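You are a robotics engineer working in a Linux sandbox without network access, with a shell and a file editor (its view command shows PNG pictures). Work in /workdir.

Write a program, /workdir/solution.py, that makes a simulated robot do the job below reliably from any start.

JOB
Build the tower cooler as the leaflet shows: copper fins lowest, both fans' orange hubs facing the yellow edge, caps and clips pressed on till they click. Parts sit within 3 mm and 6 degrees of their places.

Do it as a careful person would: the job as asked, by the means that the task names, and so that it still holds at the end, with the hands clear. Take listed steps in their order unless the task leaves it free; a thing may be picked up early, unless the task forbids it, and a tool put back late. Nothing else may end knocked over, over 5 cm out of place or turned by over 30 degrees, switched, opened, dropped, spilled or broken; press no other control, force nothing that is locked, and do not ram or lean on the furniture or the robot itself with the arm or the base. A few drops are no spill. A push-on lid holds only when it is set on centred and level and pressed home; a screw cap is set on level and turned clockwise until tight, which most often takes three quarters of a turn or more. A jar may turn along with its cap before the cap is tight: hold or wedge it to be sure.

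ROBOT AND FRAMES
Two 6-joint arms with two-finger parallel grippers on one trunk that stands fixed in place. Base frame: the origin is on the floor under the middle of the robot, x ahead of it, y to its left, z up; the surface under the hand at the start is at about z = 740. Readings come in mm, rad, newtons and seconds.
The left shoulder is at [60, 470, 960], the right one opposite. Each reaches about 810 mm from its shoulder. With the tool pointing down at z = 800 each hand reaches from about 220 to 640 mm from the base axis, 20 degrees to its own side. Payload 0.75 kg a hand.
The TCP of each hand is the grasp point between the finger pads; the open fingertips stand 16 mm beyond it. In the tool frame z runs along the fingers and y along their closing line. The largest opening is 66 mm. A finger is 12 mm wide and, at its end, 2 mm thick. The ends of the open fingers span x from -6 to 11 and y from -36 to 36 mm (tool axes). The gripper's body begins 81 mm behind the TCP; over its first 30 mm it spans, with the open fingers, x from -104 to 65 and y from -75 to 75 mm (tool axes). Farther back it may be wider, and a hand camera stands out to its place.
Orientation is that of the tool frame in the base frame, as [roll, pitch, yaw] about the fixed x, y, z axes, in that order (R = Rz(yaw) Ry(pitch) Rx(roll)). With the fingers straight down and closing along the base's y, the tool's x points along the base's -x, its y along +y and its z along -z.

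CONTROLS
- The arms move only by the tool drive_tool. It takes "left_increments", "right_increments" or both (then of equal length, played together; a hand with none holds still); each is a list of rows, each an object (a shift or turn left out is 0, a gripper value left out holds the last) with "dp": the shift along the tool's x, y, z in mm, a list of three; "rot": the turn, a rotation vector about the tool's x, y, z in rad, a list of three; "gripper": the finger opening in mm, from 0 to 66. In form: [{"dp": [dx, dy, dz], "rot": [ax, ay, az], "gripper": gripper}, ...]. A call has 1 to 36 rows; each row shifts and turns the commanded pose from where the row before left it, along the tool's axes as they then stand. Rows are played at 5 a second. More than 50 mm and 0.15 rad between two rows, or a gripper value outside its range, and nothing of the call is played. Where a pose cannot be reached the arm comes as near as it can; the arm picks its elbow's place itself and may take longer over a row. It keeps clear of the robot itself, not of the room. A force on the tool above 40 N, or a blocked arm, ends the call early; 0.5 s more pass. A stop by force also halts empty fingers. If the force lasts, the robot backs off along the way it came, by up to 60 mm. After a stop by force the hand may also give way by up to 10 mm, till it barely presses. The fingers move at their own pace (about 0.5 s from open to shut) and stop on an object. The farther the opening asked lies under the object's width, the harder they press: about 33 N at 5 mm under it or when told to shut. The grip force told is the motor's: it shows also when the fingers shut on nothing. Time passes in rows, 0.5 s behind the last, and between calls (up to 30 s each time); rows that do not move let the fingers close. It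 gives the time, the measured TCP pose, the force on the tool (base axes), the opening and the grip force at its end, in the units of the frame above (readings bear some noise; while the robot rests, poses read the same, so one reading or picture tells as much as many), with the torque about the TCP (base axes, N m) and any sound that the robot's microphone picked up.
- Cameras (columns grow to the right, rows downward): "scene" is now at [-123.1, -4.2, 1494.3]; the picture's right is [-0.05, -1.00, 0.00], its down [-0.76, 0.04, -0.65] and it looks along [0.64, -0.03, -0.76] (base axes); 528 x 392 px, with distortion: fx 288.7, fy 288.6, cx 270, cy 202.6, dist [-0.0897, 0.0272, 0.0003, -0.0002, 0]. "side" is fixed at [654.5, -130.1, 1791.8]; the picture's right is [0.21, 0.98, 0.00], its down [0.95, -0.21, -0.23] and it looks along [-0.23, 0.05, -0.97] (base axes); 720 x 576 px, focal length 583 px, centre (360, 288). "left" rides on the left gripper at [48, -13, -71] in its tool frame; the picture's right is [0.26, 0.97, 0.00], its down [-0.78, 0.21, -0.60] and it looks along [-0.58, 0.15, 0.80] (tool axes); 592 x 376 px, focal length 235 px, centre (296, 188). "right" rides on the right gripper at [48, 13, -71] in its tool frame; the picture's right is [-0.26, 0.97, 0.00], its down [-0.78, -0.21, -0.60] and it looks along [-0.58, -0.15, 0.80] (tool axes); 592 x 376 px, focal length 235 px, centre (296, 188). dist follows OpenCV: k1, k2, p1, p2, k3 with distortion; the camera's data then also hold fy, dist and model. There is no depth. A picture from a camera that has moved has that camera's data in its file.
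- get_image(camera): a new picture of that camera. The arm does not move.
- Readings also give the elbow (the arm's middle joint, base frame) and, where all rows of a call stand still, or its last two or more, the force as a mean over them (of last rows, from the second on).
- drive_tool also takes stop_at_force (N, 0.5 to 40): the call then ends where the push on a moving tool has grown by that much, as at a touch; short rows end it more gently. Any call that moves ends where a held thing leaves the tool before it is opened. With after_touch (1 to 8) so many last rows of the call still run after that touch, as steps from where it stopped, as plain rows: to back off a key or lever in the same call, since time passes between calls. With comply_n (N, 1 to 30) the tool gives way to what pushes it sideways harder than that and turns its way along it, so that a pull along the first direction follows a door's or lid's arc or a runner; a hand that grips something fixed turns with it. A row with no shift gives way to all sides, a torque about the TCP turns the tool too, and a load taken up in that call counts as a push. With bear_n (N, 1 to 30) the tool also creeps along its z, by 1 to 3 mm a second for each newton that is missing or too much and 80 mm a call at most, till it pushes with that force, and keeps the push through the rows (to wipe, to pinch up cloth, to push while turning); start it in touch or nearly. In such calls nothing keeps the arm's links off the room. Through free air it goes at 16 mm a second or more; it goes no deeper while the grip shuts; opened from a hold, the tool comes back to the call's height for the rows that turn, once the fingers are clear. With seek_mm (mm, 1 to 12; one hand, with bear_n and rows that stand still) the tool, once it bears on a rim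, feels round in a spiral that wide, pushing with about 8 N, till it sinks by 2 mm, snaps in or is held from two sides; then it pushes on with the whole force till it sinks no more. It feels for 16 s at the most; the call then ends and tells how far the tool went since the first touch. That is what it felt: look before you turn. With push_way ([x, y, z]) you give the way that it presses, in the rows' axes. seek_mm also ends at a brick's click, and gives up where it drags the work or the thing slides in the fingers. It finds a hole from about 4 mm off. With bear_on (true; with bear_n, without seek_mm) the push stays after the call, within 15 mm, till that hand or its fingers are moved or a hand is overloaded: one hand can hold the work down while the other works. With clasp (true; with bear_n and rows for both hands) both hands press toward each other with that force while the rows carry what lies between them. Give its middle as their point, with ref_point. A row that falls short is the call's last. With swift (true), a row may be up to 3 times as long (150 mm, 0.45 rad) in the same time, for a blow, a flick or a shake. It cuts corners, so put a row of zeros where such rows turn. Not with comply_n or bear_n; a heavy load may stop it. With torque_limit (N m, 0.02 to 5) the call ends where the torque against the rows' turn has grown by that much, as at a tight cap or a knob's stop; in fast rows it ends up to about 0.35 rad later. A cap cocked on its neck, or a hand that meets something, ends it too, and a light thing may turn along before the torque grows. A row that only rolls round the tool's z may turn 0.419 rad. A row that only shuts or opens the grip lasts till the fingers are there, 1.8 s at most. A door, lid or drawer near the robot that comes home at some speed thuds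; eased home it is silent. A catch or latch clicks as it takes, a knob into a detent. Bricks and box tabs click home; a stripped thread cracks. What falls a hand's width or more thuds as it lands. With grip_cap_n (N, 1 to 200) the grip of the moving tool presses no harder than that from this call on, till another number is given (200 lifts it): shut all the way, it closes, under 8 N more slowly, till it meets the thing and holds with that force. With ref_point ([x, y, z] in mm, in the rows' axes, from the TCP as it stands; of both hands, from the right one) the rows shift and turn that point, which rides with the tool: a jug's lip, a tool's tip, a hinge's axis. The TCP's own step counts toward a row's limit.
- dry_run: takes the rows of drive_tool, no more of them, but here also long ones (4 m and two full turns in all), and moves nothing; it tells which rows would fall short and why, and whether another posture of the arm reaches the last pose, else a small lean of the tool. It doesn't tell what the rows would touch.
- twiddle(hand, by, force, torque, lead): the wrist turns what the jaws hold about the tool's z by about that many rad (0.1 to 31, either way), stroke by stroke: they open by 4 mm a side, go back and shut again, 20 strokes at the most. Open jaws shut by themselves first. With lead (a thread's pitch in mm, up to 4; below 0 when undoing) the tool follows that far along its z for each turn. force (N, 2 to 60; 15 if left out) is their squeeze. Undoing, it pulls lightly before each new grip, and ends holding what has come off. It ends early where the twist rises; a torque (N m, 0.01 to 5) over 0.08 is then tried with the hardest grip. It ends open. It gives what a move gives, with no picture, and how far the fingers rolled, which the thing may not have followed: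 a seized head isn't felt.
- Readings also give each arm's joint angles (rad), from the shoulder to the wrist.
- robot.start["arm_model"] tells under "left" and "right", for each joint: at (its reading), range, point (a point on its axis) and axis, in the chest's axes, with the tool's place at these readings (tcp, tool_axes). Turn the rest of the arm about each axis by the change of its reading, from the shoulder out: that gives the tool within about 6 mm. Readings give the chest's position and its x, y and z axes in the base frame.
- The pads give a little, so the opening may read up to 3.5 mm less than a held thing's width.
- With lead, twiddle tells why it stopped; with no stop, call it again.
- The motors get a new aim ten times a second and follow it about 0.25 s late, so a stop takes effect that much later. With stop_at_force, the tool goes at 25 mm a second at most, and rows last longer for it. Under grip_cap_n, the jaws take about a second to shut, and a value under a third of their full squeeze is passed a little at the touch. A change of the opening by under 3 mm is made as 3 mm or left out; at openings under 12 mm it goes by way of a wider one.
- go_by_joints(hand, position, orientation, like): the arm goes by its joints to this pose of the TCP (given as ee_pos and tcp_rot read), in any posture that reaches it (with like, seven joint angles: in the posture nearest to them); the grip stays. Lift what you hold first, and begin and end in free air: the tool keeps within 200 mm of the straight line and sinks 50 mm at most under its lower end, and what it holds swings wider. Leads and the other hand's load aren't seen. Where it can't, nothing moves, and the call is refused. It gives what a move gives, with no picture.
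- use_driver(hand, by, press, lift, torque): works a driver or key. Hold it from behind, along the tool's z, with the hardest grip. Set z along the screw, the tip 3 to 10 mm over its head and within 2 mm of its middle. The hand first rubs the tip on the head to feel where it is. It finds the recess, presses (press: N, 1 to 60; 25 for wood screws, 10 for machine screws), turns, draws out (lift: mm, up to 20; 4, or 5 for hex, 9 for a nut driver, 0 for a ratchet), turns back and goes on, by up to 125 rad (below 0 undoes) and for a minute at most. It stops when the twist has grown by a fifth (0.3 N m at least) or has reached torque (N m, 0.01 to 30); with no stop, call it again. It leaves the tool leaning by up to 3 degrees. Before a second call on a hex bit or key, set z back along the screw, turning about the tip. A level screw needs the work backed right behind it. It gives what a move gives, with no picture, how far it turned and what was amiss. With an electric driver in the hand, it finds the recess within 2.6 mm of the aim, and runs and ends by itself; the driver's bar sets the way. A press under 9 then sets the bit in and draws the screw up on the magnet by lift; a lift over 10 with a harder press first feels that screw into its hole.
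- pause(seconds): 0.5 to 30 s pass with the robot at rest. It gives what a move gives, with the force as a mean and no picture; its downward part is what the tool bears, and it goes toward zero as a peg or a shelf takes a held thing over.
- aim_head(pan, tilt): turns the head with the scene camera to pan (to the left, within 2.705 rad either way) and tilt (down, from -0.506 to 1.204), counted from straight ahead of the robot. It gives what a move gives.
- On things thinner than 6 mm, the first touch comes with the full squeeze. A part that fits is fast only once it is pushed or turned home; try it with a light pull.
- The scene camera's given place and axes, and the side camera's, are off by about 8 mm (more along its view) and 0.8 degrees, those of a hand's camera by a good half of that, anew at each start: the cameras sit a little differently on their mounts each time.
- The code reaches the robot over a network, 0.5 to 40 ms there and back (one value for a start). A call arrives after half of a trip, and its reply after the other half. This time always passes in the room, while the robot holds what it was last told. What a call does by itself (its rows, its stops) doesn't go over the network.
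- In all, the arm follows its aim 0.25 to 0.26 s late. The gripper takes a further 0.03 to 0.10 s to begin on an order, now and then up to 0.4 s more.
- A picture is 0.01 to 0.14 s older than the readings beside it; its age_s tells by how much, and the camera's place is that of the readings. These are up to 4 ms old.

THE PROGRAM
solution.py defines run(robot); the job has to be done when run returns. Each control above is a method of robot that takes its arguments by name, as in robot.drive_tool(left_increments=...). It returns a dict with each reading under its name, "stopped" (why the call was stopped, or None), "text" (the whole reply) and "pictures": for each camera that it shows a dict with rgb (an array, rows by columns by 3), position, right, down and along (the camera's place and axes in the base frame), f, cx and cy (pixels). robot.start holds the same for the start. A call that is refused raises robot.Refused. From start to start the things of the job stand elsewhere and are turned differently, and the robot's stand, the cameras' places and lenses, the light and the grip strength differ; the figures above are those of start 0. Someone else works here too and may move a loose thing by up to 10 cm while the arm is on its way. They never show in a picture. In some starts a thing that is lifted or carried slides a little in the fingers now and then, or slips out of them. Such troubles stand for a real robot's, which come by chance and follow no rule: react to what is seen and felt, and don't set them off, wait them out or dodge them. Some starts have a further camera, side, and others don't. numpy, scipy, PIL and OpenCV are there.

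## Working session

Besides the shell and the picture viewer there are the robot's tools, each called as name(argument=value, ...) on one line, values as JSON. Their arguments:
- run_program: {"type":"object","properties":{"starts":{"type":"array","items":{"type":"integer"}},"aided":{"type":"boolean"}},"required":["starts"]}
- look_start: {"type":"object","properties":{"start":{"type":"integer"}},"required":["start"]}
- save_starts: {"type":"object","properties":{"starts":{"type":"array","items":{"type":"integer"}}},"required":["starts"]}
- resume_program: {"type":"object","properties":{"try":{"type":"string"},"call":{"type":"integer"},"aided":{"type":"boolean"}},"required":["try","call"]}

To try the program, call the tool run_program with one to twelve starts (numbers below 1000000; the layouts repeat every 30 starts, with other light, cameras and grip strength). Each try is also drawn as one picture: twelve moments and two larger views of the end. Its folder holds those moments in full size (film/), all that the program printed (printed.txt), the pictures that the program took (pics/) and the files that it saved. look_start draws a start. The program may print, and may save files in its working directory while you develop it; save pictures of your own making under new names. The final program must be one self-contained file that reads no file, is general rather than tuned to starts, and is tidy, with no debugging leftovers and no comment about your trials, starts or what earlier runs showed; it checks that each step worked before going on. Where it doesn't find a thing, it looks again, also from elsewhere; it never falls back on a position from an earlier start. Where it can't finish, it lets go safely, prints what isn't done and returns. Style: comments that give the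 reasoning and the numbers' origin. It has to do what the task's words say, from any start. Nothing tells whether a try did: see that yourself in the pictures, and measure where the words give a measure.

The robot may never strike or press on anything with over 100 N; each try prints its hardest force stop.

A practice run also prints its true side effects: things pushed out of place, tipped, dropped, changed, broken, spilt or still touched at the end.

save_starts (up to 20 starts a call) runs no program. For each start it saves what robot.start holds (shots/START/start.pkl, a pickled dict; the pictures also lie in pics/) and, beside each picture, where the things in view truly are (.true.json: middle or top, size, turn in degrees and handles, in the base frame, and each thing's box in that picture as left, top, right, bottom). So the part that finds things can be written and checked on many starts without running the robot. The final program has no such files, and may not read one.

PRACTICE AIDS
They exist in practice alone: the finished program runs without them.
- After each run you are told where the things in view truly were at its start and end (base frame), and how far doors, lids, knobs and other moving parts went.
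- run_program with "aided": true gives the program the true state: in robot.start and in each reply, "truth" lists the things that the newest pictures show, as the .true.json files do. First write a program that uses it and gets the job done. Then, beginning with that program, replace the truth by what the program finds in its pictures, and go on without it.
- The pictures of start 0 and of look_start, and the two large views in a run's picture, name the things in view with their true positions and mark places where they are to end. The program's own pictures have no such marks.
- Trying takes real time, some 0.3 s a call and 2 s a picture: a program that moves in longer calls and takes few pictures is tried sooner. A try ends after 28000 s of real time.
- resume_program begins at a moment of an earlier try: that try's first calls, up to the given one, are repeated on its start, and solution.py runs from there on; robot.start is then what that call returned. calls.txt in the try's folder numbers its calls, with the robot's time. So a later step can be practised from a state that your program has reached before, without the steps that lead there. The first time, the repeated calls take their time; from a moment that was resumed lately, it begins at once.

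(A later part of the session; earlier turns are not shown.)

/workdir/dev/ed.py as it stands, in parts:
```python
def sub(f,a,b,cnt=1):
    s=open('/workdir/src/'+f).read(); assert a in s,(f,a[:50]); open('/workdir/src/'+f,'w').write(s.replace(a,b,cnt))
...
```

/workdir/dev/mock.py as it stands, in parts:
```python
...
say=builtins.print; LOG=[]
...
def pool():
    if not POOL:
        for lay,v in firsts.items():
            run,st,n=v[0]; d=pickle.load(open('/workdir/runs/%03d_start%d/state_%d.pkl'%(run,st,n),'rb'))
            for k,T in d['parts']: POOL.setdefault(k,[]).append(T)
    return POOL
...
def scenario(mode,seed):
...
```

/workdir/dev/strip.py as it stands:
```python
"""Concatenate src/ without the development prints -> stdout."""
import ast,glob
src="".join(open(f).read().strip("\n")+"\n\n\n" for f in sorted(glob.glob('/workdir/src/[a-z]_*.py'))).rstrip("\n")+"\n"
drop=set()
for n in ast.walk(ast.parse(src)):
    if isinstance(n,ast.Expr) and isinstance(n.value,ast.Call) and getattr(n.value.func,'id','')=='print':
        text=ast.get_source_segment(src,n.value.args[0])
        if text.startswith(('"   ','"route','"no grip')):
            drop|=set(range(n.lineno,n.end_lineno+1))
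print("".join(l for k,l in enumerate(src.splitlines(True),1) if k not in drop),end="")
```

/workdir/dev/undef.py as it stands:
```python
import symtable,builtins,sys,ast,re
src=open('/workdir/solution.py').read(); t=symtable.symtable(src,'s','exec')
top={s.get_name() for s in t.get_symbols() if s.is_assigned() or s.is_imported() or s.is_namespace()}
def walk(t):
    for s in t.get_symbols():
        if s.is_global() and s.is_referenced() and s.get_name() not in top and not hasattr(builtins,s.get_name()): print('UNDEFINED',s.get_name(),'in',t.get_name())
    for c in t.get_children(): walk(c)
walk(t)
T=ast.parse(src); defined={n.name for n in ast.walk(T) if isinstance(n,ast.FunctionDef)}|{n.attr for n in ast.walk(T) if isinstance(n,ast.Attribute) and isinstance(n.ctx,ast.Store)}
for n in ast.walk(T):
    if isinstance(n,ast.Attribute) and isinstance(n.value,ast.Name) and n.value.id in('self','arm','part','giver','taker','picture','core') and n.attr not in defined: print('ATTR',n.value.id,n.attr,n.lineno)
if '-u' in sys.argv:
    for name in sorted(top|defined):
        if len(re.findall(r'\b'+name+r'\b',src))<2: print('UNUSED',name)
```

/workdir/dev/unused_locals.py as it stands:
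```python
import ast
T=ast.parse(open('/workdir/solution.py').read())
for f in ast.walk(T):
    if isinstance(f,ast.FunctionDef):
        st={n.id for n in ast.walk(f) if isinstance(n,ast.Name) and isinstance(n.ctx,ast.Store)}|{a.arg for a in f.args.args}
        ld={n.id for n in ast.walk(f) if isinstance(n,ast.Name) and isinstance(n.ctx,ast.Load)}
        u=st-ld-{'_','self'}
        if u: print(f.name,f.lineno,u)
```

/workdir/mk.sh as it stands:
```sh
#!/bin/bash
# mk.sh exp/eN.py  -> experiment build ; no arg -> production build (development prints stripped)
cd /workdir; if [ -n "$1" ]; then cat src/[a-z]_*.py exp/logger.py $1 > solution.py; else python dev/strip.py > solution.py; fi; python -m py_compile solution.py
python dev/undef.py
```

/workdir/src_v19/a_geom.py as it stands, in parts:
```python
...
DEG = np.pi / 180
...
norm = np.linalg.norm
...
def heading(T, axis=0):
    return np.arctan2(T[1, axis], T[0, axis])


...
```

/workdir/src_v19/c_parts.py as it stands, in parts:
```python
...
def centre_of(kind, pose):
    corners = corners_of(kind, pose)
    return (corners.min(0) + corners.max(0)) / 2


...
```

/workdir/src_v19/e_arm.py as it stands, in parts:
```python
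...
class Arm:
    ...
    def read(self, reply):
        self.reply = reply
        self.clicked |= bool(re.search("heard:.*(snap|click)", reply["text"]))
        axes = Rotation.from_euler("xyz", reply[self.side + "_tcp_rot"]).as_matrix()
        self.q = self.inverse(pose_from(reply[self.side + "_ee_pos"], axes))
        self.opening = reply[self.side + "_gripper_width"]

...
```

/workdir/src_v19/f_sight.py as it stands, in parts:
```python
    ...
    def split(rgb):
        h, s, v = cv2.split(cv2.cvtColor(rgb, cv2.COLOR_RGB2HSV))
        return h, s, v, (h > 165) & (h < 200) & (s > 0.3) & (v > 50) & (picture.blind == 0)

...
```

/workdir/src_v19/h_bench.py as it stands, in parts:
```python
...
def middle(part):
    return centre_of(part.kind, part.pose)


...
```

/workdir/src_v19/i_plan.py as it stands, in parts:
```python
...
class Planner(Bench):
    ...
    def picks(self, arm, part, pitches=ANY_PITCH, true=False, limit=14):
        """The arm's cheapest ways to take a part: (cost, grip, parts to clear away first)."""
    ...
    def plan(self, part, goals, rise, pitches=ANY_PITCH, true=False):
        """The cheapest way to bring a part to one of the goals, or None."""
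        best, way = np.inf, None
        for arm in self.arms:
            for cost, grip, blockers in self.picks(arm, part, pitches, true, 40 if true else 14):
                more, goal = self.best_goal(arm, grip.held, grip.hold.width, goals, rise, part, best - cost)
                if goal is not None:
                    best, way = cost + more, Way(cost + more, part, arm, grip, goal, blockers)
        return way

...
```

```bash
cd /workdir && cat src/k_site.py | cut -c1-210 | grep -v "^ *print" | sed -n 1,92p
```

```text
# ======================================================================================
# The building site.  The core weighs more than a hand can lift and often stands beyond an
# upright hand's reach, so it is slid.  That takes about 22 N, which these soft arms can give
# only about toward or away from their shoulders: the way is a zigzag of such legs.
# ======================================================================================
CORE_WEIGHT, FRICTION = 30.0, 0.85      # N, and on the mat; both from pulls with and without a lift
RELAY = 25          # the cost of setting a part down on the way, in degrees of pitch
LEGS = {0: 12, 250: 45, -250: 45}       # and that of a leg, by how far its line passes the shoulder; 250 mm bend the arm by 40 mm
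PULL = 50.0         # the core creeps through the pads, so it is gripped afresh after this far


def site_cost(arms, place, yaw):
    """What building at this place costs in pitched grips and in passing parts between the hands."""
    def pitches(arm):
        way = place[:2] - arm.shoulder[:2]
        along, across = np.abs(turn(z=-yaw)[:2, :2] @ unit(way)) + 1e-3
        excess = norm(way) - (REACH - 28)
        needed = np.maximum([excess / along, (excess + 35 * across) / along, excess + 21, (excess + 34 * along) / across], 0) / 3.4
        return np.where(needed > max(GENTLE) - 4, 150, needed * (1, 1, 2, 2))      # plates, fans, caps, clips

    left, right = map(pitches, arms)
    # The packs lie on the left and the rest on the right, but a clip changes hands to be turned upright.
    return (6 * min(left[0], right[0] + RELAY) + np.minimum(right, left + RELAY)[:3] @ (2, 2, 4)
            + 2 * min(left[3], right[3] + RELAY))


def easiest_lift(way, T):
    """Whatever part of a pull runs along the pads hangs on their friction, and so does a lift; but
    a lift lessens the pull.  Returns the best lift and the friction that is needed then."""
    drag = FRICTION ** 2 * (1 - (way @ T[:3, 1]) ** 2)
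    return max(8.0, CORE_WEIGHT * drag / (1 + drag)), CORE_WEIGHT * np.sqrt(drag / (1 + drag))


class Hauler(Handler):
    @property
    def movable(self):
        return [part for part in self.loose if part.kind not in PACKS and part not in self.stuck]

    def route(self, barred=()):
        """The best legs (arm, place, direction) for the core.  The first is not like one of the barred (arm, direction)."""
        core, movable = self.core, self.movable
        outline = carry(turn(z=heading(core.pose)), ground_points("core", np.eye(4)))
        room = self.room(but=movable + [core])
        marks = sum(footprint(p.kind, p.pose, 24 if p.kind == "fan" else 16) * (1 << k) for k, p in enumerate(movable)) + np.zeros(GRID, int)
        least, brink = min(9, room[cells(core.pose[:3, 3] + outline)].min()), self.brink

        @functools.lru_cache(None)
        def node(x, y):
            under = cells(np.array([x, y, 0]) + outline)
            cost = site_cost(self.arms, np.array([x, y]), heading(core.pose)) + max(brink - x, 0)
            return room[under].min() >= least, np.bitwise_or.reduce(marks[under]), cost

        def key(place):
            return tuple((np.rint(place[:2] / 6) * 6).tolist())

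        start = core.pose[:3, 3]
        farthest = max(750, norm((start - self.nearest_arm(start).shoulder)[:2]) + 1)      # where a steep grip still reaches
        front, cheapest, best = [(0, start, 0, [])], {}, (node(*key(start))[2] - 10, [])
        while front:
            following = []
            for (spent, place, touched, legs), arm, lever in itertools.product(front, self.arms, LEGS):
                out = (place - arm.shoulder) * (1, 1, 0)
                if not 2 * abs(lever) < norm(out) < farthest:
                    continue
                line, spent = carry(turn(z=np.arcsin(lever / norm(out))), unit(out)), spent + LEGS[lever] + 2 * max(norm(out) - 720, 0)
                for way, length in ((-line, 260), (line, min(90, 690 - norm(out)))):
                    if not legs and any(arm is other and way @ other_way > 0.95 for other, other_way in barred):
                        continue
                    swept = touched
                    for distance in np.arange(10, length, 10):
                        there = place + way * distance
                        free, mark, cost = node(*key(there))
                        swept |= int(mark)
                        if not free:
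                            break
                        total = spent + distance / (10 if lever else 20) + RELAY * (swept.bit_count() - touched.bit_count())
                        if total < cheapest.get(key(there), np.inf) and total < best[0]:
                            cheapest[key(there)] = total
                            following.append((total, there, swept, legs + [(arm, there, way)]))
                            best = min(best, (total + cost, following[-1][3]), key=lambda item: item[0])
            front = [item for item in following if item[0] == cheapest[key(item[1])]]
        return best[1]

    def swept(self, legs):
        """The grid cells that the core may pass on these legs: the farther it goes, the more it strays."""
        swept, places = NOWHERE, [self.core.pose[:3, 3]] + [leg[1] for leg in legs]
        for a, b in zip(places, places[1:]):
            for place in np.linspace(a, b, int(norm(b - a) / 10) + 2):
                swept = swept | footprint("core", shift(*place - places[0]) @ self.core.pose, min(12, norm(place - places[0]) / 3))
        return swept

    def haul(self, arm, grip, place, way):
```

```bash
cd /workdir && python - <<'EOF'
exec(open('/workdir/dev/ed.py').read())
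sub('i_plan.py','''self.picks(arm, part, pitches, true, 40 if true else 14):''','''self.picks(arm, part, pitches, true, np.inf if true else 14):''')
EOF
cat > /tmp/q.py <<'EOF'
import sys; sys.argv=['x']; __name__='q'
exec(open('/workdir/dev/mock.py').read().split("if __name__")[0])
b,_=scenario('shuffle',407)
for p in b.loose:
    if p.kind=='clip': say(middle(p),heading(p.pose,1)/DEG,[norm((middle(p)-a.shoulder)[:2]) for a in b.arms])
P=pool()
for k in ('clip','cap','fan','cover','cradle'):
    say(k,np.sort([min(norm((centre_of(k,T)-a.shoulder)[:2]) for a in b.arms) for T in P[k]])[-6:].round())
EOF
python /tmp/q.py | cut -c1-150; (timeout 300 python -u dev/mock.py shuffle 0 1 1,2,4,6 > /tmp/m1.txt 2>&1 &); timeout 300 python -u dev/mock.py shuffle 0 1 205,7 | cut -c1-200; sleep 20; cut -c1-200 /tmp/m1.txt
```

```text
[649.07 -65.24 746.89] -35.22578843578789 [np.float64(795.9183959822565), np.float64(714.7226452888895)]
[ 743.7  -153.6   746.89] 112.46441487493264 [np.float64(925.379285280723), np.float64(753.361490601287)]
clip [662. 672. 672. 675. 696. 710.]
cap [673. 681. 687. 691. 697. 702.]
fan [666. 676. 679. 688. 724. 725.]
cover [664. 665. 679. 686. 690. 714.]
cradle [549. 550. 564. 580. 699. 710.]
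shuffle 205 (69, 115) core 432,87,28 site 398,51 acts 24 pushes 0 t12 ok 
shuffle 7 (69, 127) core 485,-106,-89 site 346,-9 acts 26 pushes 0 t16 ok 
shuffle 1 (66, 91) core 465,-31,-44 site 369,-15 acts 24 pushes 0 t13 ok 
shuffle 2 (70, 122) core 434,25,-96 site 353,6 acts 27 pushes 0 t22 ok 
```

```bash
cd /workdir; cp -r src src_v20; (timeout 570 python -u dev/mock.py shuffle 600 60 > /tmp/m1.txt 2>&1 &) ; timeout 570 python -u dev/mock.py shuffle 700 60 > /tmp/m2.txt 2>&1; sleep 2; cat /tmp/m1.txt /tmp/m2.txt | tee -a /tmp/shuf_all.txt | wc -l;  cat /tmp/m1.txt /tmp/m2.txt | grep -v " ok $" | cut -c1-230 | head -20
```

```text
59
```

```bash
cd /workdir && (timeout 570 python -u dev/mock.py shuffle 800 60 > /tmp/m1.txt 2>&1 &) ; timeout 570 python -u dev/mock.py shuffle 900 60 > /tmp/m2.txt 2>&1; sleep 2; cat /tmp/m1.txt /tmp/m2.txt | tee -a /tmp/shuf_all.txt | wc -l;  cat /tmp/m1.txt /tmp/m2.txt | grep -v " ok $" | cut -c1-230 | head -20; awk '{for(i=1;i<=NF;i++) if($i=="acts") print $(i+1), $0}' /tmp/shuf_all.txt | sort -n | tail -8 | cut -c1-150
```

```text
53
32 shuffle 908 (66, 98) core 531,-84,-89 site 298,-6 acts 32 pushes 0 t28 ok 
32 shuffle 913 (63, 73) core->469,-74 site 329,11 acts 32 pushes 0 t39 ok 
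32 shuffle 919 (68, 109) core 581,-62,84 site 318,-38 acts 32 pushes 0 t30 ok 
33 shuffle 415 (69, 115) core 596,41,-93 site 334,14 acts 33 pushes 0 t27 ok 
33 shuffle 428 (63, 68) core 555,-57,-61 site 315,6 acts 33 pushes 0 t21 ok 
34 shuffle 814 (66, 94) core->542,-132 site 322,-3 acts 34 pushes 0 t36 ok 
35 shuffle 213 (66, 93) core 552,-32,159 site 349,-12 acts 35 pushes 5 t40 ok {'the cradle cannot be lifted out of the way.': 5}
121 shuffle 205 (69, 115) core 432,87,28 site 398,51 acts 121 pushes 0 t340 FAIL too many acts {'no way to take the cap.': 10}
```

```bash
cd /workdir && ./mk.sh && python dev/undef.py -u | head && python dev/unused_locals.py | head; cp solution.py prod_v5.py; diff prod_v4.py prod_v5.py | cut -c1-190
```

```text
1847c1847
<             for cost, grip, blockers in self.picks(arm, part, pitches, true, 40 if true else 14):
---
>             for cost, grip, blockers in self.picks(arm, part, pitches, true, np.inf if true else 14):
2294c2294,2299
<             parts.sort(key=lambda part: norm(part.pose[:3, 3] - self.core.pose[:3, 3]))
---
>             # What has fallen onto the tower is in the way of all else, so it is taken first.
>             fallen = [part for part in self.loose if footprint("core", self.core.pose)[cells(middle(part))] and part not in self.stuck]
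>             if fallen and fallen[0] not in parts:
>                 self.set_aside(fallen[0], NOWHERE)
>                 continue
>             parts = fallen[:1] or sorted(parts, key=lambda part: norm(part.pose[:3, 3] - self.core.pose[:3, 3]))
2303c2308
<                 self.relay(upright[0], [(cost + self.best_goal(arm, grip.held, grip.hold.width, goals, rise)[0], arm, grip)
---
>                 self.relay(upright[0], [(cost + self.best_goal(arm, grip.held, grip.hold.width, goals, rise, upright[0])[0], arm, grip)
2317c2322
<             options = [(abs(pitch) + self.best_goal(taker, grip.held, OVER_BAR.width, goals, rise)[0], grip)
---
>             options = [(abs(pitch) + self.best_goal(taker, grip.held, OVER_BAR.width, goals, rise, clips[0])[0], grip)
2643a2649,2653
>     def hangs_level(self, arm):
>         """A fan that rests on a corner, or a clip that rests on one leg, swings in the fingers and only seems to sink."""
>         self.regard_load(arm)
>         return lean(arm.pose @ arm.grasp) < 4 * DEG
> 
2660,2664c2670,2671
<                     if self.creep(arm, place(1.8), 0) < 3 or self.works_down(arm, place(1.8), 4, 1.5, 3):
<                         # A fan that rests on a corner swings in the fingers and only seems to sink.
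<                         self.regard_load(arm)
<                         if lean(arm.pose @ arm.grasp) < 4 * DEG:
<                             return
---
>                     if (self.creep(arm, place(1.8), 0) < 3 or self.works_down(arm, place(1.8), 4, 1.5, 3)) and self.hangs_level(arm):
>                         return
2691c2698
<                 if arm.clicked or self.height_over(arm, T) < 4:
---
>                 if arm.clicked or self.height_over(arm, T) < 4 and (arm.load.kind == "cap" or self.hangs_level(arm)):
```

run_program(starts=[348,349,350,351,352,353,354,355,356,357,358,359])

```text
start 348: the program ran to its end; ended at 508 s after 309 calls; force stops 0; side effects: none; picture: runs/093_start348/film.png
truly, at the start (base frame, mm): cooler core middle [380.0, 10.0, 796.0], turned 2.0 degrees; fan cradle middle [357.0, -134.0, 751.0], turned 97.0 degrees; copper fin pack middle [502.0, 204.0, 759.0], turned -104.0 degrees; copper fin pack middle [601.0, 291.0, 759.0], turned -104.0 degrees; aluminium fin pack middle [455.0, 327.0, 759.0], turned -104.0 degrees; aluminium fin pack middle [575.0, 186.0, 759.0], turned -104.0 degrees; aluminium fin pack middle [429.0, 222.0, 759.0], turned -104.0 degrees; aluminium fin pack middle [528.0, 309.0, 759.0], turned -104.0 degrees; top cover middle [678.0, -308.0, 744.0], turned 131.0 degrees; cooler fan middle [642.0, -133.0, 780.0], turned -156.0 degrees; cooler fan middle [568.0, -10.0, 780.0], turned -160.0 degrees; pipe cap middle [667.0, -275.0, 754.0], turned 30.0 degrees; pipe cap middle [576.0, -134.0, 746.0], turned -103.0 degrees; pipe cap middle [482.0, -120.0, 746.0], turned -153.0 degrees; pipe cap middle [618.0, 38.0, 746.0], turned -175.0 degrees; fan clip middle [464.0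, -379.0, 750.0], turned -59.0 degrees
truly, at the end (base frame, mm): cooler core middle [350.0, 4.0, 796.0], turned 6.0 degrees; fan cradle middle [350.0, 5.0, 779.0], turned 6.0 degrees; copper fin pack middle [385.0, 51.0, 760.0], turned 4.0 degrees; copper fin pack middle [350.0, 4.0, 788.0], turned 6.0 degrees; aluminium fin pack middle [455.0, 327.0, 759.0], turned -104.0 degrees; aluminium fin pack middle [575.0, 186.0, 759.0], turned -104.0 degrees; aluminium fin pack middle [429.0, 222.0, 759.0], turned -104.0 degrees; aluminium fin pack middle [528.0, 309.0, 759.0], turned -104.0 degrees; top cover middle [678.0, -308.0, 744.0], turned 131.0 degrees; cooler fan middle [642.0, -133.0, 780.0], turned -156.0 degrees; cooler fan middle [568.0, -10.0, 780.0], turned -160.0 degrees; pipe cap middle [667.0, -275.0, 754.0], turned 30.0 degrees; pipe cap middle [576.0, -134.0, 746.0], turned -103.0 degrees; pipe cap middle [482.0, -120.0, 746.0], turned -153.0 degrees; pipe cap middle [618.0, 38.0, 746.0], turned -175.0 degrees; fan clip middle [464.0, -379.0, 750.0], turned -59.0 degrees
Once more, as the left arm stopped in row 6 (left hand): the held thing left the tool.
Once more, as the left arm stopped in row 28 (left hand): the held thing left the tool.
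Once more, as the fingers missed the copper.
Once more, as the copper is not where it was.
Once more, as the fingers missed the copper.
Once more, as the copper had to be pushed free.
Stopped, as no copper can be found that lies fit for a grip.
Not put on: copper, aluminium, aluminium, aluminium, aluminium, cover, cap, cap, cap, cap, fan, fan, clip, clip.

start 349: the program ran to its end; ended at 894 s after 641 calls; force stops 0; side effects: none; picture: runs/093_start349/film.png
truly, at the start (base frame, mm): cooler core middle [355.0, -71.0, 796.0], turned 32.0 degrees; fan cradle middle [325.0, -247.0, 751.0], turned -89.0 degrees; copper fin pack middle [464.0, 109.0, 759.0], turned -76.0 degrees; copper fin pack middle [510.0, 232.0, 759.0], turned -76.0 degrees; aluminium fin pack middle [365.0, 195.0, 759.0], turned -76.0 degrees; aluminium fin pack middle [537.0, 128.0, 759.0], turned -76.0 degrees; aluminium fin pack middle [392.0, 91.0, 759.0], turned -76.0 degrees; aluminium fin pack middle [438.0, 214.0, 759.0], turned -76.0 degrees; top cover middle [640.0, -405.0, 744.0], turned 21.0 degrees; cooler fan middle [499.0, -229.0, 780.0], turned -130.0 degrees; cooler fan middle [503.0, -107.0, 780.0], turned -153.0 degrees; pipe cap middle [422.0, -444.0, 754.0], turned 42.0 degrees; pipe cap middle [405.0, -209.0, 746.0], turned -111.0 degrees; pipe cap middle [491.0, -433.0, 746.0], turned -60.0 degrees; pipe cap middle [572.0, -65.0, 746.0], turned 26.0 degrees; fan clip middle [488.0, -509.0, 746.0], turned -81.0 degrees
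truly, at the end (base frame, mm): cooler core middle [325.0, -19.0, 796.0], turned 56.0 degrees; fan cradle middle [324.0, -19.0, 779.0], turned -124.0 degrees; copper fin pack middle [325.0, -19.0, 788.0], turned -124.0 degrees; copper fin pack middle [325.0, -19.0, 797.0], turned -124.0 degrees; aluminium fin pack middle [325.0, -19.0, 814.0], turned -124.0 degrees; aluminium fin pack middle [325.0, -19.0, 830.0], turned -124.0 degrees; aluminium fin pack middle [325.0, -19.0, 805.0], turned -124.0 degrees; aluminium fin pack middle [325.0, -19.0, 822.0], turned -124.0 degrees; top cover middle [325.0, -19.0, 839.0], turned 56.0 degrees; cooler fan middle [353.0, -39.0, 817.0], turned 55.0 degrees; cooler fan middle [295.0, 1.0, 817.0], turned 56.0 degrees; pipe cap middle [325.0, -39.0, 850.0], turned 99.0 degrees; pipe cap middle [305.0, -26.0, 850.0], turned -100.0 degrees; pipe cap middle [344.0, -11.0, 850.0], turned -3.0 degrees; pipe cap middle [324.0, 2.0, 850.0], turned 36.0 degrees; fan clip middle [306.0, -47.0, 856.0], turned -125.0 degrees
Once more, as the fan had to be turned.
The cooler is built.

start 350: the program ran to its end; ended at 976 s after 672 calls; force stops 0; side effects: none; picture: runs/093_start350/film.png
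truly, at the start (base frame, mm): cooler core middle [518.0, -21.0, 796.0], turned 170.0 degrees; fan cradle middle [532.0, -192.0, 751.0], turned 93.0 degrees; copper fin pack middle [420.0, 160.0, 759.0], turned -111.0 degrees; copper fin pack middle [529.0, 234.0, 759.0], turned -111.0 degrees; aluminium fin pack middle [389.0, 288.0, 759.0], turned -111.0 degrees; aluminium fin pack middle [490.0, 133.0, 759.0], turned -111.0 degrees; aluminium fin pack middle [350.0, 187.0, 759.0], turned -111.0 degrees; aluminium fin pack middle [459.0, 261.0, 759.0], turned -111.0 degrees; top cover middle [361.0, -113.0, 744.0], turned 162.0 degrees; cooler fan middle [585.0, -313.0, 780.0], turned -18.0 degrees; cooler fan middle [581.0, -442.0, 780.0], turned -12.0 degrees; pipe cap middle [465.0, -110.0, 746.0], turned -8.0 degrees; pipe cap middle [676.0, -269.0, 746.0], turned -106.0 degrees; pipe cap middle [344.0, -404.0, 746.0], turned 33.0 degrees; pipe cap middle [464.0, -430.0, 746.0], turned -139.0 degrees; fan clip middle [309.0, -328.0, 746.0], turned -155.0 degrees
truly, at the end (base frame, mm): cooler core middle [360.0, -7.0, 796.0], turned 165.0 degrees; fan cradle middle [359.0, -7.0, 779.0], turned -15.0 degrees; copper fin pack middle [359.0, -7.0, 788.0], turned -15.0 degrees; copper fin pack middle [359.0, -7.0, 797.0], turned -15.0 degrees; aluminium fin pack middle [360.0, -7.0, 822.0], turned -15.0 degrees; aluminium fin pack middle [360.0, -7.0, 814.0], turned -15.0 degrees; aluminium fin pack middle [360.0, -7.0, 805.0], turned -15.0 degrees; aluminium fin pack middle [359.0, -7.0, 830.0], turned -15.0 degrees; top cover middle [360.0, -7.0, 839.0], turned 165.0 degrees; cooler fan middle [368.0, 27.0, 817.0], turned 165.0 degrees; cooler fan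 middle [350.0, -40.0, 817.0], turned 165.0 degrees; pipe cap middle [346.0, 9.0, 850.0], turned 2.0 degrees; pipe cap middle [340.0, -14.0, 850.0], turned -32.0 degrees; pipe cap middle [379.0, 0.0, 850.0], turned 74.0 degrees; pipe cap middle [373.0, -23.0, 850.0], turned -83.0 degrees; fan clip middle [392.0, -16.0, 856.0], turned 164.0 degrees
Once more, as the core is not where it was.
The cooler is built.

start 351: the program ran to its end; ended at 1050 s after 704 calls; force stops 0; side effects: none; picture: runs/093_start351/film.png
truly, at the start (base frame, mm): cooler core middle [512.0, 26.0, 796.0], turned -74.0 degrees; fan cradle middle [462.0, -128.0, 751.0], turned 4.0 degrees; copper fin pack middle [508.0, 200.0, 759.0], turned -103.0 degrees; copper fin pack middle [605.0, 289.0, 759.0], turned -103.0 degrees; aluminium fin pack middle [459.0, 322.0, 759.0], turned -103.0 degrees; aluminium fin pack middle [581.0, 184.0, 759.0], turned -103.0 degrees; aluminium fin pack middle [435.0, 217.0, 759.0], turned -103.0 degrees; aluminium fin pack middle [532.0, 306.0, 759.0], turned -103.0 degrees; top cover middle [595.0, -173.0, 744.0], turned -8.0 degrees; cooler fan middle [603.0, -257.0, 780.0], turned 41.0 degrees; cooler fan middle [701.0, -300.0, 780.0], turned -156.0 degrees; pipe cap middle [409.0, -49.0, 746.0], turned -126.0 degrees; pipe cap middle [313.0, -107.0, 746.0], turned -12.0 degrees; pipe cap middle [631.0, -120.0, 746.0], turned 91.0 degrees; pipe cap middle [534.0, -276.0, 746.0], turned -143.0 degrees; fan clip middle [597.0, -387.0, 746.0], turned -165.0 degrees
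truly, at the end (base frame, mm): cooler core middle [342.0, -10.0, 796.0], turned -50.0 degrees; fan cradle middle [343.0, -9.0, 779.0], turned 130.0 degrees; copper fin pack middle [343.0, -10.0, 788.0], turned -50.0 degrees; copper fin pack middle [342.0, -10.0, 797.0], turned -50.0 degrees; aluminium fin pack middle [342.0, -10.0, 814.0], turned -50.0 degrees; aluminium fin pack middle [343.0, -9.0, 830.0], turned -50.0 degrees; aluminium fin pack middle [342.0, -10.0, 805.0], turned -49.0 degrees; aluminium fin pack middle [342.0, -10.0, 822.0], turned -50.0 degrees; top cover middle [342.0, -9.0, 839.0], turned 130.0 degrees; cooler fan middle [315.0, -32.0, 817.0], turned -49.0 degrees; cooler fan middle [369.0, 13.0, 817.0], turned -50.0 degrees; pipe cap middle [340.0, 11.0, 850.0], turned -100.0 degrees; pipe cap middle [344.0, -30.0, 850.0], turned 16.0 degrees; pipe cap middle [362.0, -15.0, 850.0], turned 122.0 degrees; pipe cap middle [322.0, -4.0, 850.0], turned -103.0 degrees; fan clip middle [364.0, -35.0, 856.0], turned -50.0 degrees
Once more, as the core is not where it was.
The cooler is built.

start 352: the program ran to its end; ended at 1107 s after 741 calls; force stops 0; side effects: none; picture: runs/093_start352/film.png
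truly, at the start (base frame, mm): cooler core middle [537.0, 32.0, 796.0], turned -90.0 degrees; fan cradle middle [476.0, -117.0, 751.0], turned 151.0 degrees; copper fin pack middle [523.0, 202.0, 759.0], turned -95.0 degrees; copper fin pack middle [608.0, 302.0, 759.0], turned -95.0 degrees; aluminium fin pack middle [458.0, 316.0, 759.0], turned -95.0 degrees; aluminium fin pack middle [597.0, 195.0, 759.0], turned -95.0 degrees; aluminium fin pack middle [448.0, 209.0, 759.0], turned -95.0 degrees; aluminium fin pack middle [533.0, 309.0, 759.0], turned -95.0 degrees; top cover middle [602.0, -87.0, 744.0], turned -178.0 degrees; cooler fan middle [430.0, 82.0, 780.0], turned -63.0 degrees; cooler fan middle [634.0, -198.0, 780.0], turned 123.0 degrees; pipe cap middle [462.0, -252.0, 754.0], turned -61.0 degrees; pipe cap middle [446.0, -16.0, 746.0], turned -176.0 degrees; pipe cap middle [370.0, -110.0, 746.0], turned -36.0 degrees; pipe cap middle [593.0, -83.0, 754.0], turned -153.0 degrees; fan clip middle [687.0, -340.0, 746.0], turned -39.0 degrees
truly, at the end (base frame, mm): cooler core middle [336.0, 12.0, 796.0], turned -98.0 degrees; fan cradle middle [336.0, 11.0, 779.0], turned -97.0 degrees; copper fin pack middle [336.0, 11.0, 788.0], turned -97.0 degrees; copper fin pack middle [336.0, 11.0, 797.0], turned -97.0 degrees; aluminium fin pack middle [336.0, 11.0, 814.0], turned -97.0 degrees; aluminium fin pack middle [336.0, 12.0, 830.0], turned 83.0 degrees; aluminium fin pack middle [336.0, 11.0, 805.0], turned -97.0 degrees; aluminium fin pack middle [336.0, 11.0, 822.0], turned -97.0 degrees; top cover middle [336.0, 12.0, 839.0], turned -97.0 degrees; cooler fan middle [301.0, 16.0, 817.0], turned -97.0 degrees; cooler fan middle [371.0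, 7.0, 817.0], turned -97.0 degrees; pipe cap middle [350.0, 27.0, 850.0], turned -26.0 degrees; pipe cap middle [326.0, 30.0, 850.0], turned -157.0 degrees; pipe cap middle [346.0, -7.0, 850.0], turned 59.0 degrees; pipe cap middle [322.0, -4.0, 850.0], turned -118.0 degrees; fan clip middle [331.0, -22.0, 856.0], turned -98.0 degrees
Once more, as the core is not where it was.
Once more, as the core is not where it was.
The cooler is built.

start 353: the program ran to its end; ended at 1436 s after 880 calls; force stops 0; side effects: none; picture: runs/093_start353/film.png
truly, at the start (base frame, mm): cooler core middle [560.0, -25.0, 796.0], turned -1.0 degrees; fan cradle middle [481.0, -173.0, 751.0], turned -17.0 degrees; copper fin pack middle [428.0, 157.0, 759.0], turned -91.0 degrees; copper fin pack middle [504.0, 264.0, 759.0], turned -91.0 degrees; aluminium fin pack middle [354.0, 266.0, 759.0], turned -91.0 degrees; aluminium fin pack middle [503.0, 156.0, 759.0], turned -91.0 degrees; aluminium fin pack middle [353.0, 158.0, 759.0], turned -91.0 degrees; aluminium fin pack middle [429.0, 265.0, 759.0], turned -91.0 degrees; top cover middle [274.0, -138.0, 744.0], turned 54.0 degrees; cooler fan middle [275.0, -287.0, 780.0], turned -116.0 degrees; cooler fan middle [638.0, -430.0, 780.0], turned 133.0 degrees; pipe cap middle [286.0, -421.0, 746.0], turned 154.0 degrees; pipe cap middle [561.0, -271.0, 746.0], turned -43.0 degrees; pipe cap middle [684.0, -337.0, 746.0], turned 0.0 degrees; pipe cap middle [517.0, -404.0, 746.0], turned 32.0 degrees; fan clip middle [393.0, -24.0, 746.0], turned 80.0 degrees
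truly, at the end (base frame, mm): cooler core middle [344.0, -6.0, 796.0], turned 2.0 degrees; fan cradle middle [343.0, -7.0, 779.0], turned 2.0 degrees; copper fin pack middle [344.0, -7.0, 788.0], turned 2.0 degrees; copper fin pack middle [344.0, -7.0, 797.0], turned 2.0 degrees; aluminium fin pack middle [343.0, -7.0, 822.0], turned 1.0 degrees; aluminium fin pack middle [344.0, -7.0, 814.0], turned 2.0 degrees; aluminium fin pack middle [344.0, -7.0, 805.0], turned 2.0 degrees; aluminium fin pack middle [343.0, -7.0, 830.0], turned 2.0 degrees; top cover middle [344.0, -7.0, 839.0], turned 1.0 degrees; cooler fan middle [344.0, -42.0, 817.0], turned 2.0 degrees; cooler fan middle [342.0, 28.0, 817.0], turned 1.0 degrees; pipe cap middle [361.0, -18.0, 850.0], turned -3.0 degrees; pipe cap middle [360.0, 6.0, 850.0], turned 46.0 degrees; pipe cap middle [326.0, 5.0, 850.0], turned 86.0 degrees; fan clip middle [378.0, -5.0, 856.0], turned -178.0 degrees; fan clip middle [310.0, -7.0, 856.0], turned -178.0 degrees
Once more, as the right arm stopped in row 5 (right hand): the held thing left the tool.
The cooler is built.

start 354: the program ran to its end; ended at 2064 s after 1099 calls; force stops 0; side effects: none; picture: runs/093_start354/film.png
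truly, at the start (base frame, mm): cooler core middle [452.0, 4.0, 796.0], turned -93.0 degrees; fan cradle middle [412.0, -133.0, 751.0], turned -87.0 degrees; copper fin pack middle [388.0, 203.0, 759.0], turned -76.0 degrees; copper fin pack middle [434.0, 326.0, 759.0], turned -76.0 degrees; aluminium fin pack middle [289.0, 290.0, 759.0], turned -76.0 degrees; aluminium fin pack middle [460.0, 221.0, 759.0], turned -76.0 degrees; aluminium fin pack middle [315.0, 185.0, 759.0], turned -76.0 degrees; aluminium fin pack middle [361.0, 308.0, 759.0], turned -76.0 degrees; top cover middle [557.0, -33.0, 744.0], turned -93.0 degrees; cooler fan middle [305.0, 17.0, 780.0], turned -139.0 degrees; cooler fan middle [531.0, -146.0, 780.0], turned -23.0 degrees; pipe cap middle [368.0, -224.0, 754.0], turned -165.0 degrees; pipe cap middle [332.0, -58.0, 746.0], turned -164.0 degrees; pipe cap middle [602.0, -310.0, 746.0], turned -112.0 degrees; pipe cap middle [604.0, -95.0, 746.0], turned 13.0 degrees; fan clip middle [536.0, -254.0, 746.0], turned -159.0 degrees
truly, at the end (base frame, mm): cooler core middle [335.0, 1.0, 796.0], turned -93.0 degrees; fan cradle middle [336.0, 1.0, 779.0], turned -93.0 degrees; copper fin pack middle [336.0, 1.0, 788.0], turned -93.0 degrees; copper fin pack middle [336.0, 1.0, 797.0], turned -93.0 degrees; aluminium fin pack middle [289.0, 290.0, 759.0], turned -76.0 degrees; aluminium fin pack middle [336.0, 1.0, 814.0], turned -93.0 degrees; aluminium fin pack middle [336.0, 1.0, 805.0], turned -93.0 degrees; aluminium fin pack middle [361.0, 308.0, 759.0], turned -76.0 degrees; top cover middle [557.0, -33.0, 744.0], turned -93.0 degrees; cooler fan middle [488.0, -340.0, 780.0], turned -160.0 degrees; cooler fan middle [531.0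, -146.0, 780.0], turned -23.0 degrees; pipe cap middle [368.0, -224.0, 754.0], turned -165.0 degrees; pipe cap middle [459.0, -189.0, 746.0], turned 146.0 degrees; pipe cap middle [602.0, -310.0, 746.0], turned -112.0 degrees; pipe cap middle [604.0, -95.0, 746.0], turned 13.0 degrees; fan clip middle [536.0, -254.0, 746.0], turned -159.0 degrees
Stopped, as no aluminium can be found that lies fit for a grip.
Not put on: aluminium, aluminium, cover, cap, cap, cap, cap, fan, fan, clip, clip.

start 355: the program ran to its end; ended at 1849 s after 1296 calls; force stops 0; side effects: none; picture: runs/093_start355/film.png
truly, at the start (base frame, mm): cooler core middle [572.0, 127.0, 796.0], turned -36.0 degrees; fan cradle middle [356.0, -35.0, 751.0], turned 173.0 degrees; copper fin pack middle [451.0, 306.0, 759.0], turned -107.0 degrees; copper fin pack middle [554.0, 388.0, 759.0], turned -107.0 degrees; aluminium fin pack middle [410.0, 431.0, 759.0], turned -107.0 degrees; aluminium fin pack middle [523.0, 285.0, 759.0], turned -107.0 degrees; aluminium fin pack middle [380.0, 328.0, 759.0], turned -107.0 degrees; aluminium fin pack middle [482.0, 410.0, 759.0], turned -107.0 degrees; top cover middle [492.0, -39.0, 744.0], turned -121.0 degrees; cooler fan middle [450.0, 74.0, 780.0], turned -76.0 degrees; cooler fan middle [713.0, -169.0, 780.0], turned 16.0 degrees; pipe cap middle [409.0, -167.0, 754.0], turned 73.0 degrees; pipe cap middle [324.0, 171.0, 746.0], turned -95.0 degrees; pipe cap middle [276.0, -164.0, 746.0], turned 133.0 degrees; pipe cap middle [348.0, 72.0, 746.0], turned -177.0 degrees; fan clip middle [425.0, -288.0, 746.0], turned 83.0 degrees
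truly, at the end (base frame, mm): cooler core middle [343.0, -12.0, 796.0], turned -67.0 degrees; fan cradle middle [343.0, -11.0, 779.0], turned -67.0 degrees; copper fin pack middle [343.0, -11.0, 797.0], turned -67.0 degrees; copper fin pack middle [343.0, -12.0, 788.0], turned 113.0 degrees; aluminium fin pack middle [343.0, -12.0, 805.0], turned 113.0 degrees; aluminium fin pack middle [343.0, -11.0, 830.0], turned -67.0 degrees; aluminium fin pack middle [343.0, -12.0, 822.0], turned -67.0 degrees; aluminium fin pack middle [343.0, -12.0, 814.0], turned 113.0 degrees; top cover middle [343.0, -11.0, 839.0], turned -67.0 degrees; cooler fan middle [311.0, -25.0, 817.0], turned -67.0 degrees; cooler fan middle [375.0, 2.0, 817.0], turned -67.0 degrees; pipe cap middle [325.0, -1.0, 850.0], turned 83.0 degrees; pipe cap middle [347.0, 9.0, 850.0], turned -100.0 degrees; pipe cap middle [339.0, -32.0, 850.0], turned 128.0 degrees; pipe cap middle [361.0, -23.0, 850.0], turned -165.0 degrees; fan clip middle [351.0, -46.0, 870.0], turned -71.0 degrees
Once more, as the fingers met something beside the core.
Once more, as the fingers met something beside the core.
Once more, as the fingers met something beside the clip.
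Once more, as the clip is not where it was.
Once more, as the clip is not where it was.
Once more, as the clip is not where it was.
Once more, as the clip does not click.
Once more, as the fingers missed the clip.
Once more, as the clip is not where it was.
Once more, as the clip is not where it was.
The cooler is built.

start 356: the program ran to its end; ended at 1367 s after 987 calls; force stops 0; side effects: none; picture: runs/093_start356/film.png
truly, at the start (base frame, mm): cooler core middle [462.0, -34.0, 796.0], turned -93.0 degrees; fan cradle middle [610.0, -23.0, 751.0], turned -3.0 degrees; copper fin pack middle [445.0, 144.0, 759.0], turned -80.0 degrees; copper fin pack middle [500.0, 263.0, 759.0], turned -80.0 degrees; aluminium fin pack middle [352.0, 237.0, 759.0], turned -80.0 degrees; aluminium fin pack middle [519.0, 157.0, 759.0], turned -80.0 degrees; aluminium fin pack middle [371.0, 131.0, 759.0], turned -80.0 degrees; aluminium fin pack middle [426.0, 250.0, 759.0], turned -80.0 degrees; top cover middle [568.0, -398.0, 744.0], turned 132.0 degrees; cooler fan middle [370.0, -172.0, 780.0], turned -12.0 degrees; cooler fan middle [692.0, -295.0, 780.0], turned -123.0 degrees; pipe cap middle [582.0, -180.0, 746.0], turned 66.0 degrees; pipe cap middle [488.0, -190.0, 746.0], turned 174.0 degrees; pipe cap middle [346.0, -426.0, 746.0], turned -6.0 degrees; pipe cap middle [620.0, -178.0, 746.0], turned -5.0 degrees; fan clip middle [288.0, -5.0, 746.0], turned 178.0 degrees
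truly, at the end (base frame, mm): cooler core middle [333.0, -1.0, 796.0], turned -78.0 degrees; fan cradle middle [333.0, -2.0, 779.0], turned 102.0 degrees; copper fin pack middle [333.0, -2.0, 788.0], turned -78.0 degrees; copper fin pack middle [333.0, -2.0, 797.0], turned -78.0 degrees; aluminium fin pack middle [333.0, -2.0, 814.0], turned -78.0 degrees; aluminium fin pack middle [333.0, -2.0, 822.0], turned -78.0 degrees; aluminium fin pack middle [333.0, -2.0, 805.0], turned -78.0 degrees; aluminium fin pack middle [333.0, -2.0, 830.0], turned -78.0 degrees; top cover middle [333.0, -1.0, 839.0], turned -78.0 degrees; cooler fan middle [298.0, -9.0, 817.0], turned -78.0 degrees; cooler fan middle [367.0, 5.0, 817.0], turned 28.0 degrees; pipe cap middle [341.0, 18.0, 850.0], turned 89.0 degrees; pipe cap middle [318.0, 13.0, 850.0], turned -166.0 degrees; pipe cap middle [325.0, -21.0, 850.0], turned 45.0 degrees; pipe cap middle [348.0, -16.0, 850.0], turned 21.0 degrees; fan clip middle [326.0, 32.0, 856.0], turned 102.0 degrees
Once more, as the core is not where it was.
Once more, as the right arm stopped in row 5 (right hand): the held thing left the tool.
Once more, as the fan does not go into its pocket.
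Once more, as the right arm stopped in row 7 (right hand): the held thing left the tool.
The cooler is built.

start 357: the program ran to its end; ended at 1469 s after 986 calls; force stops 0; side effects: none; picture: runs/093_start357/film.png
truly, at the start (base frame, mm): cooler core middle [546.0, 22.0, 796.0], turned -179.0 degrees; fan cradle middle [453.0, -144.0, 751.0], turned -92.0 degrees; copper fin pack middle [393.0, 164.0, 759.0], turned -97.0 degrees; copper fin pack middle [481.0, 261.0, 759.0], turned -97.0 degrees; aluminium fin pack middle [332.0, 281.0, 759.0], turned -97.0 degrees; aluminium fin pack middle [467.0, 154.0, 759.0], turned -97.0 degrees; aluminium fin pack middle [318.0, 174.0, 759.0], turned -97.0 degrees; aluminium fin pack middle [407.0, 271.0, 759.0], turned -97.0 degrees; top cover middle [389.0, -5.0, 744.0], turned -129.0 degrees; cooler fan middle [578.0, -168.0, 780.0], turned -45.0 degrees; cooler fan middle [587.0, -362.0, 780.0], turned -31.0 degrees; pipe cap middle [290.0, -203.0, 746.0], turned -142.0 degrees; pipe cap middle [375.0, -332.0, 746.0], turned -95.0 degrees; pipe cap middle [651.0, -217.0, 746.0], turned 131.0 degrees; pipe cap middle [598.0, -280.0, 746.0], turned -111.0 degrees; fan clip middle [429.0, -278.0, 754.0], turned 87.0 degrees
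truly, at the end (base frame, mm): cooler core middle [359.0, -4.0, 796.0], turned -132.0 degrees; fan cradle middle [359.0, -4.0, 779.0], turned -132.0 degrees; copper fin pack middle [359.0, -4.0, 788.0], turned -132.0 degrees; copper fin pack middle [359.0, -4.0, 797.0], turned -132.0 degrees; aluminium fin pack middle [359.0, -4.0, 822.0], turned -132.0 degrees; aluminium fin pack middle [359.0, -4.0, 805.0], turned -132.0 degrees; aluminium fin pack middle [359.0, -4.0, 830.0], turned -132.0 degrees; top cover middle [359.0, -4.0, 839.0], turned -132.0 degrees; cooler fan middle [385.0, -28.0, 817.0], turned -132.0 degrees; cooler fan middle [333.0, 20.0, 817.0], turned -133.0 degrees; pipe cap middle [362.0, 17.0, 850.0], turned -126.0 degrees; pipe cap middle [357.0, -25.0, 850.0], turned -171.0 degrees; pipe cap middle [380.0, 1.0, 850.0], turned 143.0 degrees; pipe cap middle [339.0, -9.0, 850.0], turned -64.0 degrees; fan clip middle [337.0, -29.0, 856.0], turned -132.0 degrees; fan clip middle [382.0, 21.0, 856.0], turned -132.0 degrees
Once more, as the core is not where it was.
Once more, as the cap lies otherwise than it seemed.
Once more, as the right arm stopped in row 7 (right hand): the held thing left the tool.
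Once more, as the cap lies otherwise than it seemed.
Once more, as the cap lies otherwise than it seemed.
Once more, as the cap lies otherwise than it seemed.
Once more, as the cap had to be pushed free.
Once more, as the cap lies otherwise than it seemed.
Once more, as the fingers met something beside the clip.
The cooler is built.

start 358: the program ran to its end; ended at 1280 s after 880 calls; force stops 0; side effects: none; picture: runs/093_start358/film.png
truly, at the start (base frame, mm): cooler core middle [504.0, 59.0, 796.0], turned 71.0 degrees; fan cradle middle [324.0, -60.0, 751.0], turned 131.0 degrees; copper fin pack middle [428.0, 259.0, 759.0], turned -112.0 degrees; copper fin pack middle [537.0, 332.0, 759.0], turned -112.0 degrees; aluminium fin pack middle [398.0, 388.0, 759.0], turned -112.0 degrees; aluminium fin pack middle [497.0, 232.0, 759.0], turned -112.0 degrees; aluminium fin pack middle [358.0, 287.0, 759.0], turned -112.0 degrees; aluminium fin pack middle [468.0, 360.0, 759.0], turned -112.0 degrees; top cover middle [539.0, -97.0, 744.0], turned -104.0 degrees; cooler fan middle [531.0, -236.0, 780.0], turned 44.0 degrees; cooler fan middle [439.0, -99.0, 780.0], turned 114.0 degrees; pipe cap middle [392.0, -330.0, 746.0], turned -159.0 degrees; pipe cap middle [378.0, -264.0, 754.0], turned 44.0 degrees; pipe cap middle [546.0, -97.0, 754.0], turned 17.0 degrees; pipe cap middle [275.0, -170.0, 746.0], turned -145.0 degrees; fan clip middle [679.0, -201.0, 746.0], turned 128.0 degrees
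truly, at the end (base frame, mm): cooler core middle [340.0, 0.0, 796.0], turned 65.0 degrees; fan cradle middle [339.0, -1.0, 779.0], turned 65.0 degrees; copper fin pack middle [339.0, 0.0, 788.0], turned -115.0 degrees; copper fin pack middle [339.0, 0.0, 797.0], turned 65.0 degrees; aluminium fin pack middle [339.0, 0.0, 822.0], turned 65.0 degrees; aluminium fin pack middle [340.0, 0.0, 814.0], turned -115.0 degrees; aluminium fin pack middle [339.0, 0.0, 805.0], turned -115.0 degrees; aluminium fin pack middle [340.0, 0.0, 830.0], turned 65.0 degrees; top cover middle [340.0, 0.0, 839.0], turned -115.0 degrees; cooler fan middle [307.0, 14.0, 817.0], turned 65.0 degrees; cooler fan middle [371.0, -16.0, 817.0], turned 66.0 degrees; pipe cap middle [336.0, 20.0, 850.0], turned -115.0 degrees; pipe cap middle [343.0, -21.0, 850.0], turned 79.0 degrees; pipe cap middle [358.0, 10.0, 850.0], turned 51.0 degrees; pipe cap middle [321.0, -10.0, 850.0], turned -141.0 degrees; fan clip middle [354.0, 31.0, 856.0], turned 65.0 degrees
Once more, as the cap lies otherwise than it seemed.
The cooler is built.

start 359: the program ran to its end; ended at 955 s after 669 calls; force stops 0; side effects: none; picture: runs/093_start359/film.png
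truly, at the start (base frame, mm): cooler core middle [416.0, -22.0, 796.0], turned -104.0 degrees; fan cradle middle [428.0, -186.0, 751.0], turned -180.0 degrees; copper fin pack middle [410.0, 150.0, 759.0], turned -83.0 degrees; copper fin pack middle [472.0, 266.0, 759.0], turned -83.0 degrees; aluminium fin pack middle [323.0, 248.0, 759.0], turned -83.0 degrees; aluminium fin pack middle [485.0, 159.0, 759.0], turned -83.0 degrees; aluminium fin pack middle [336.0, 141.0, 759.0], turned -83.0 degrees; aluminium fin pack middle [397.0, 257.0, 759.0], turned -83.0 degrees; top cover middle [560.0, -27.0, 744.0], turned 7.0 degrees; cooler fan middle [523.0, -271.0, 780.0], turned 73.0 degrees; cooler fan middle [527.0, -378.0, 780.0], turned 75.0 degrees; pipe cap middle [444.0, -435.0, 746.0], turned 101.0 degrees; pipe cap middle [535.0, -9.0, 754.0], turned 178.0 degrees; pipe cap middle [533.0, -171.0, 746.0], turned 172.0 degrees; pipe cap middle [545.0, -36.0, 754.0], turned -113.0 degrees; fan clip middle [281.0, -353.0, 746.0], turned -28.0 degrees
truly, at the end (base frame, mm): cooler core middle [340.0, -2.0, 796.0], turned -100.0 degrees; fan cradle middle [340.0, -3.0, 779.0], turned 80.0 degrees; copper fin pack middle [340.0, -3.0, 788.0], turned -99.0 degrees; copper fin pack middle [340.0, -2.0, 797.0], turned -100.0 degrees; aluminium fin pack middle [340.0, -2.0, 814.0], turned -99.0 degrees; aluminium fin pack middle [340.0, -2.0, 822.0], turned -100.0 degrees; aluminium fin pack middle [340.0, -3.0, 805.0], turned -100.0 degrees; aluminium fin pack middle [340.0, -3.0, 830.0], turned -100.0 degrees; top cover middle [340.0, -3.0, 839.0], turned 80.0 degrees; cooler fan middle [374.0, -9.0, 817.0], turned -100.0 degrees; cooler fan middle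 [305.0, 3.0, 817.0], turned -100.0 degrees; pipe cap middle [349.0, -21.0, 850.0], turned 155.0 degrees; pipe cap middle [331.0, 17.0, 850.0], turned -142.0 degrees; pipe cap middle [326.0, -17.0, 850.0], turned -152.0 degrees; pipe cap middle [355.0, 13.0, 850.0], turned -111.0 degrees; fan clip middle [346.0, 31.0, 856.0], turned -100.0 degrees
Once more, as the cradle is not where it was.
The cooler is built.
```

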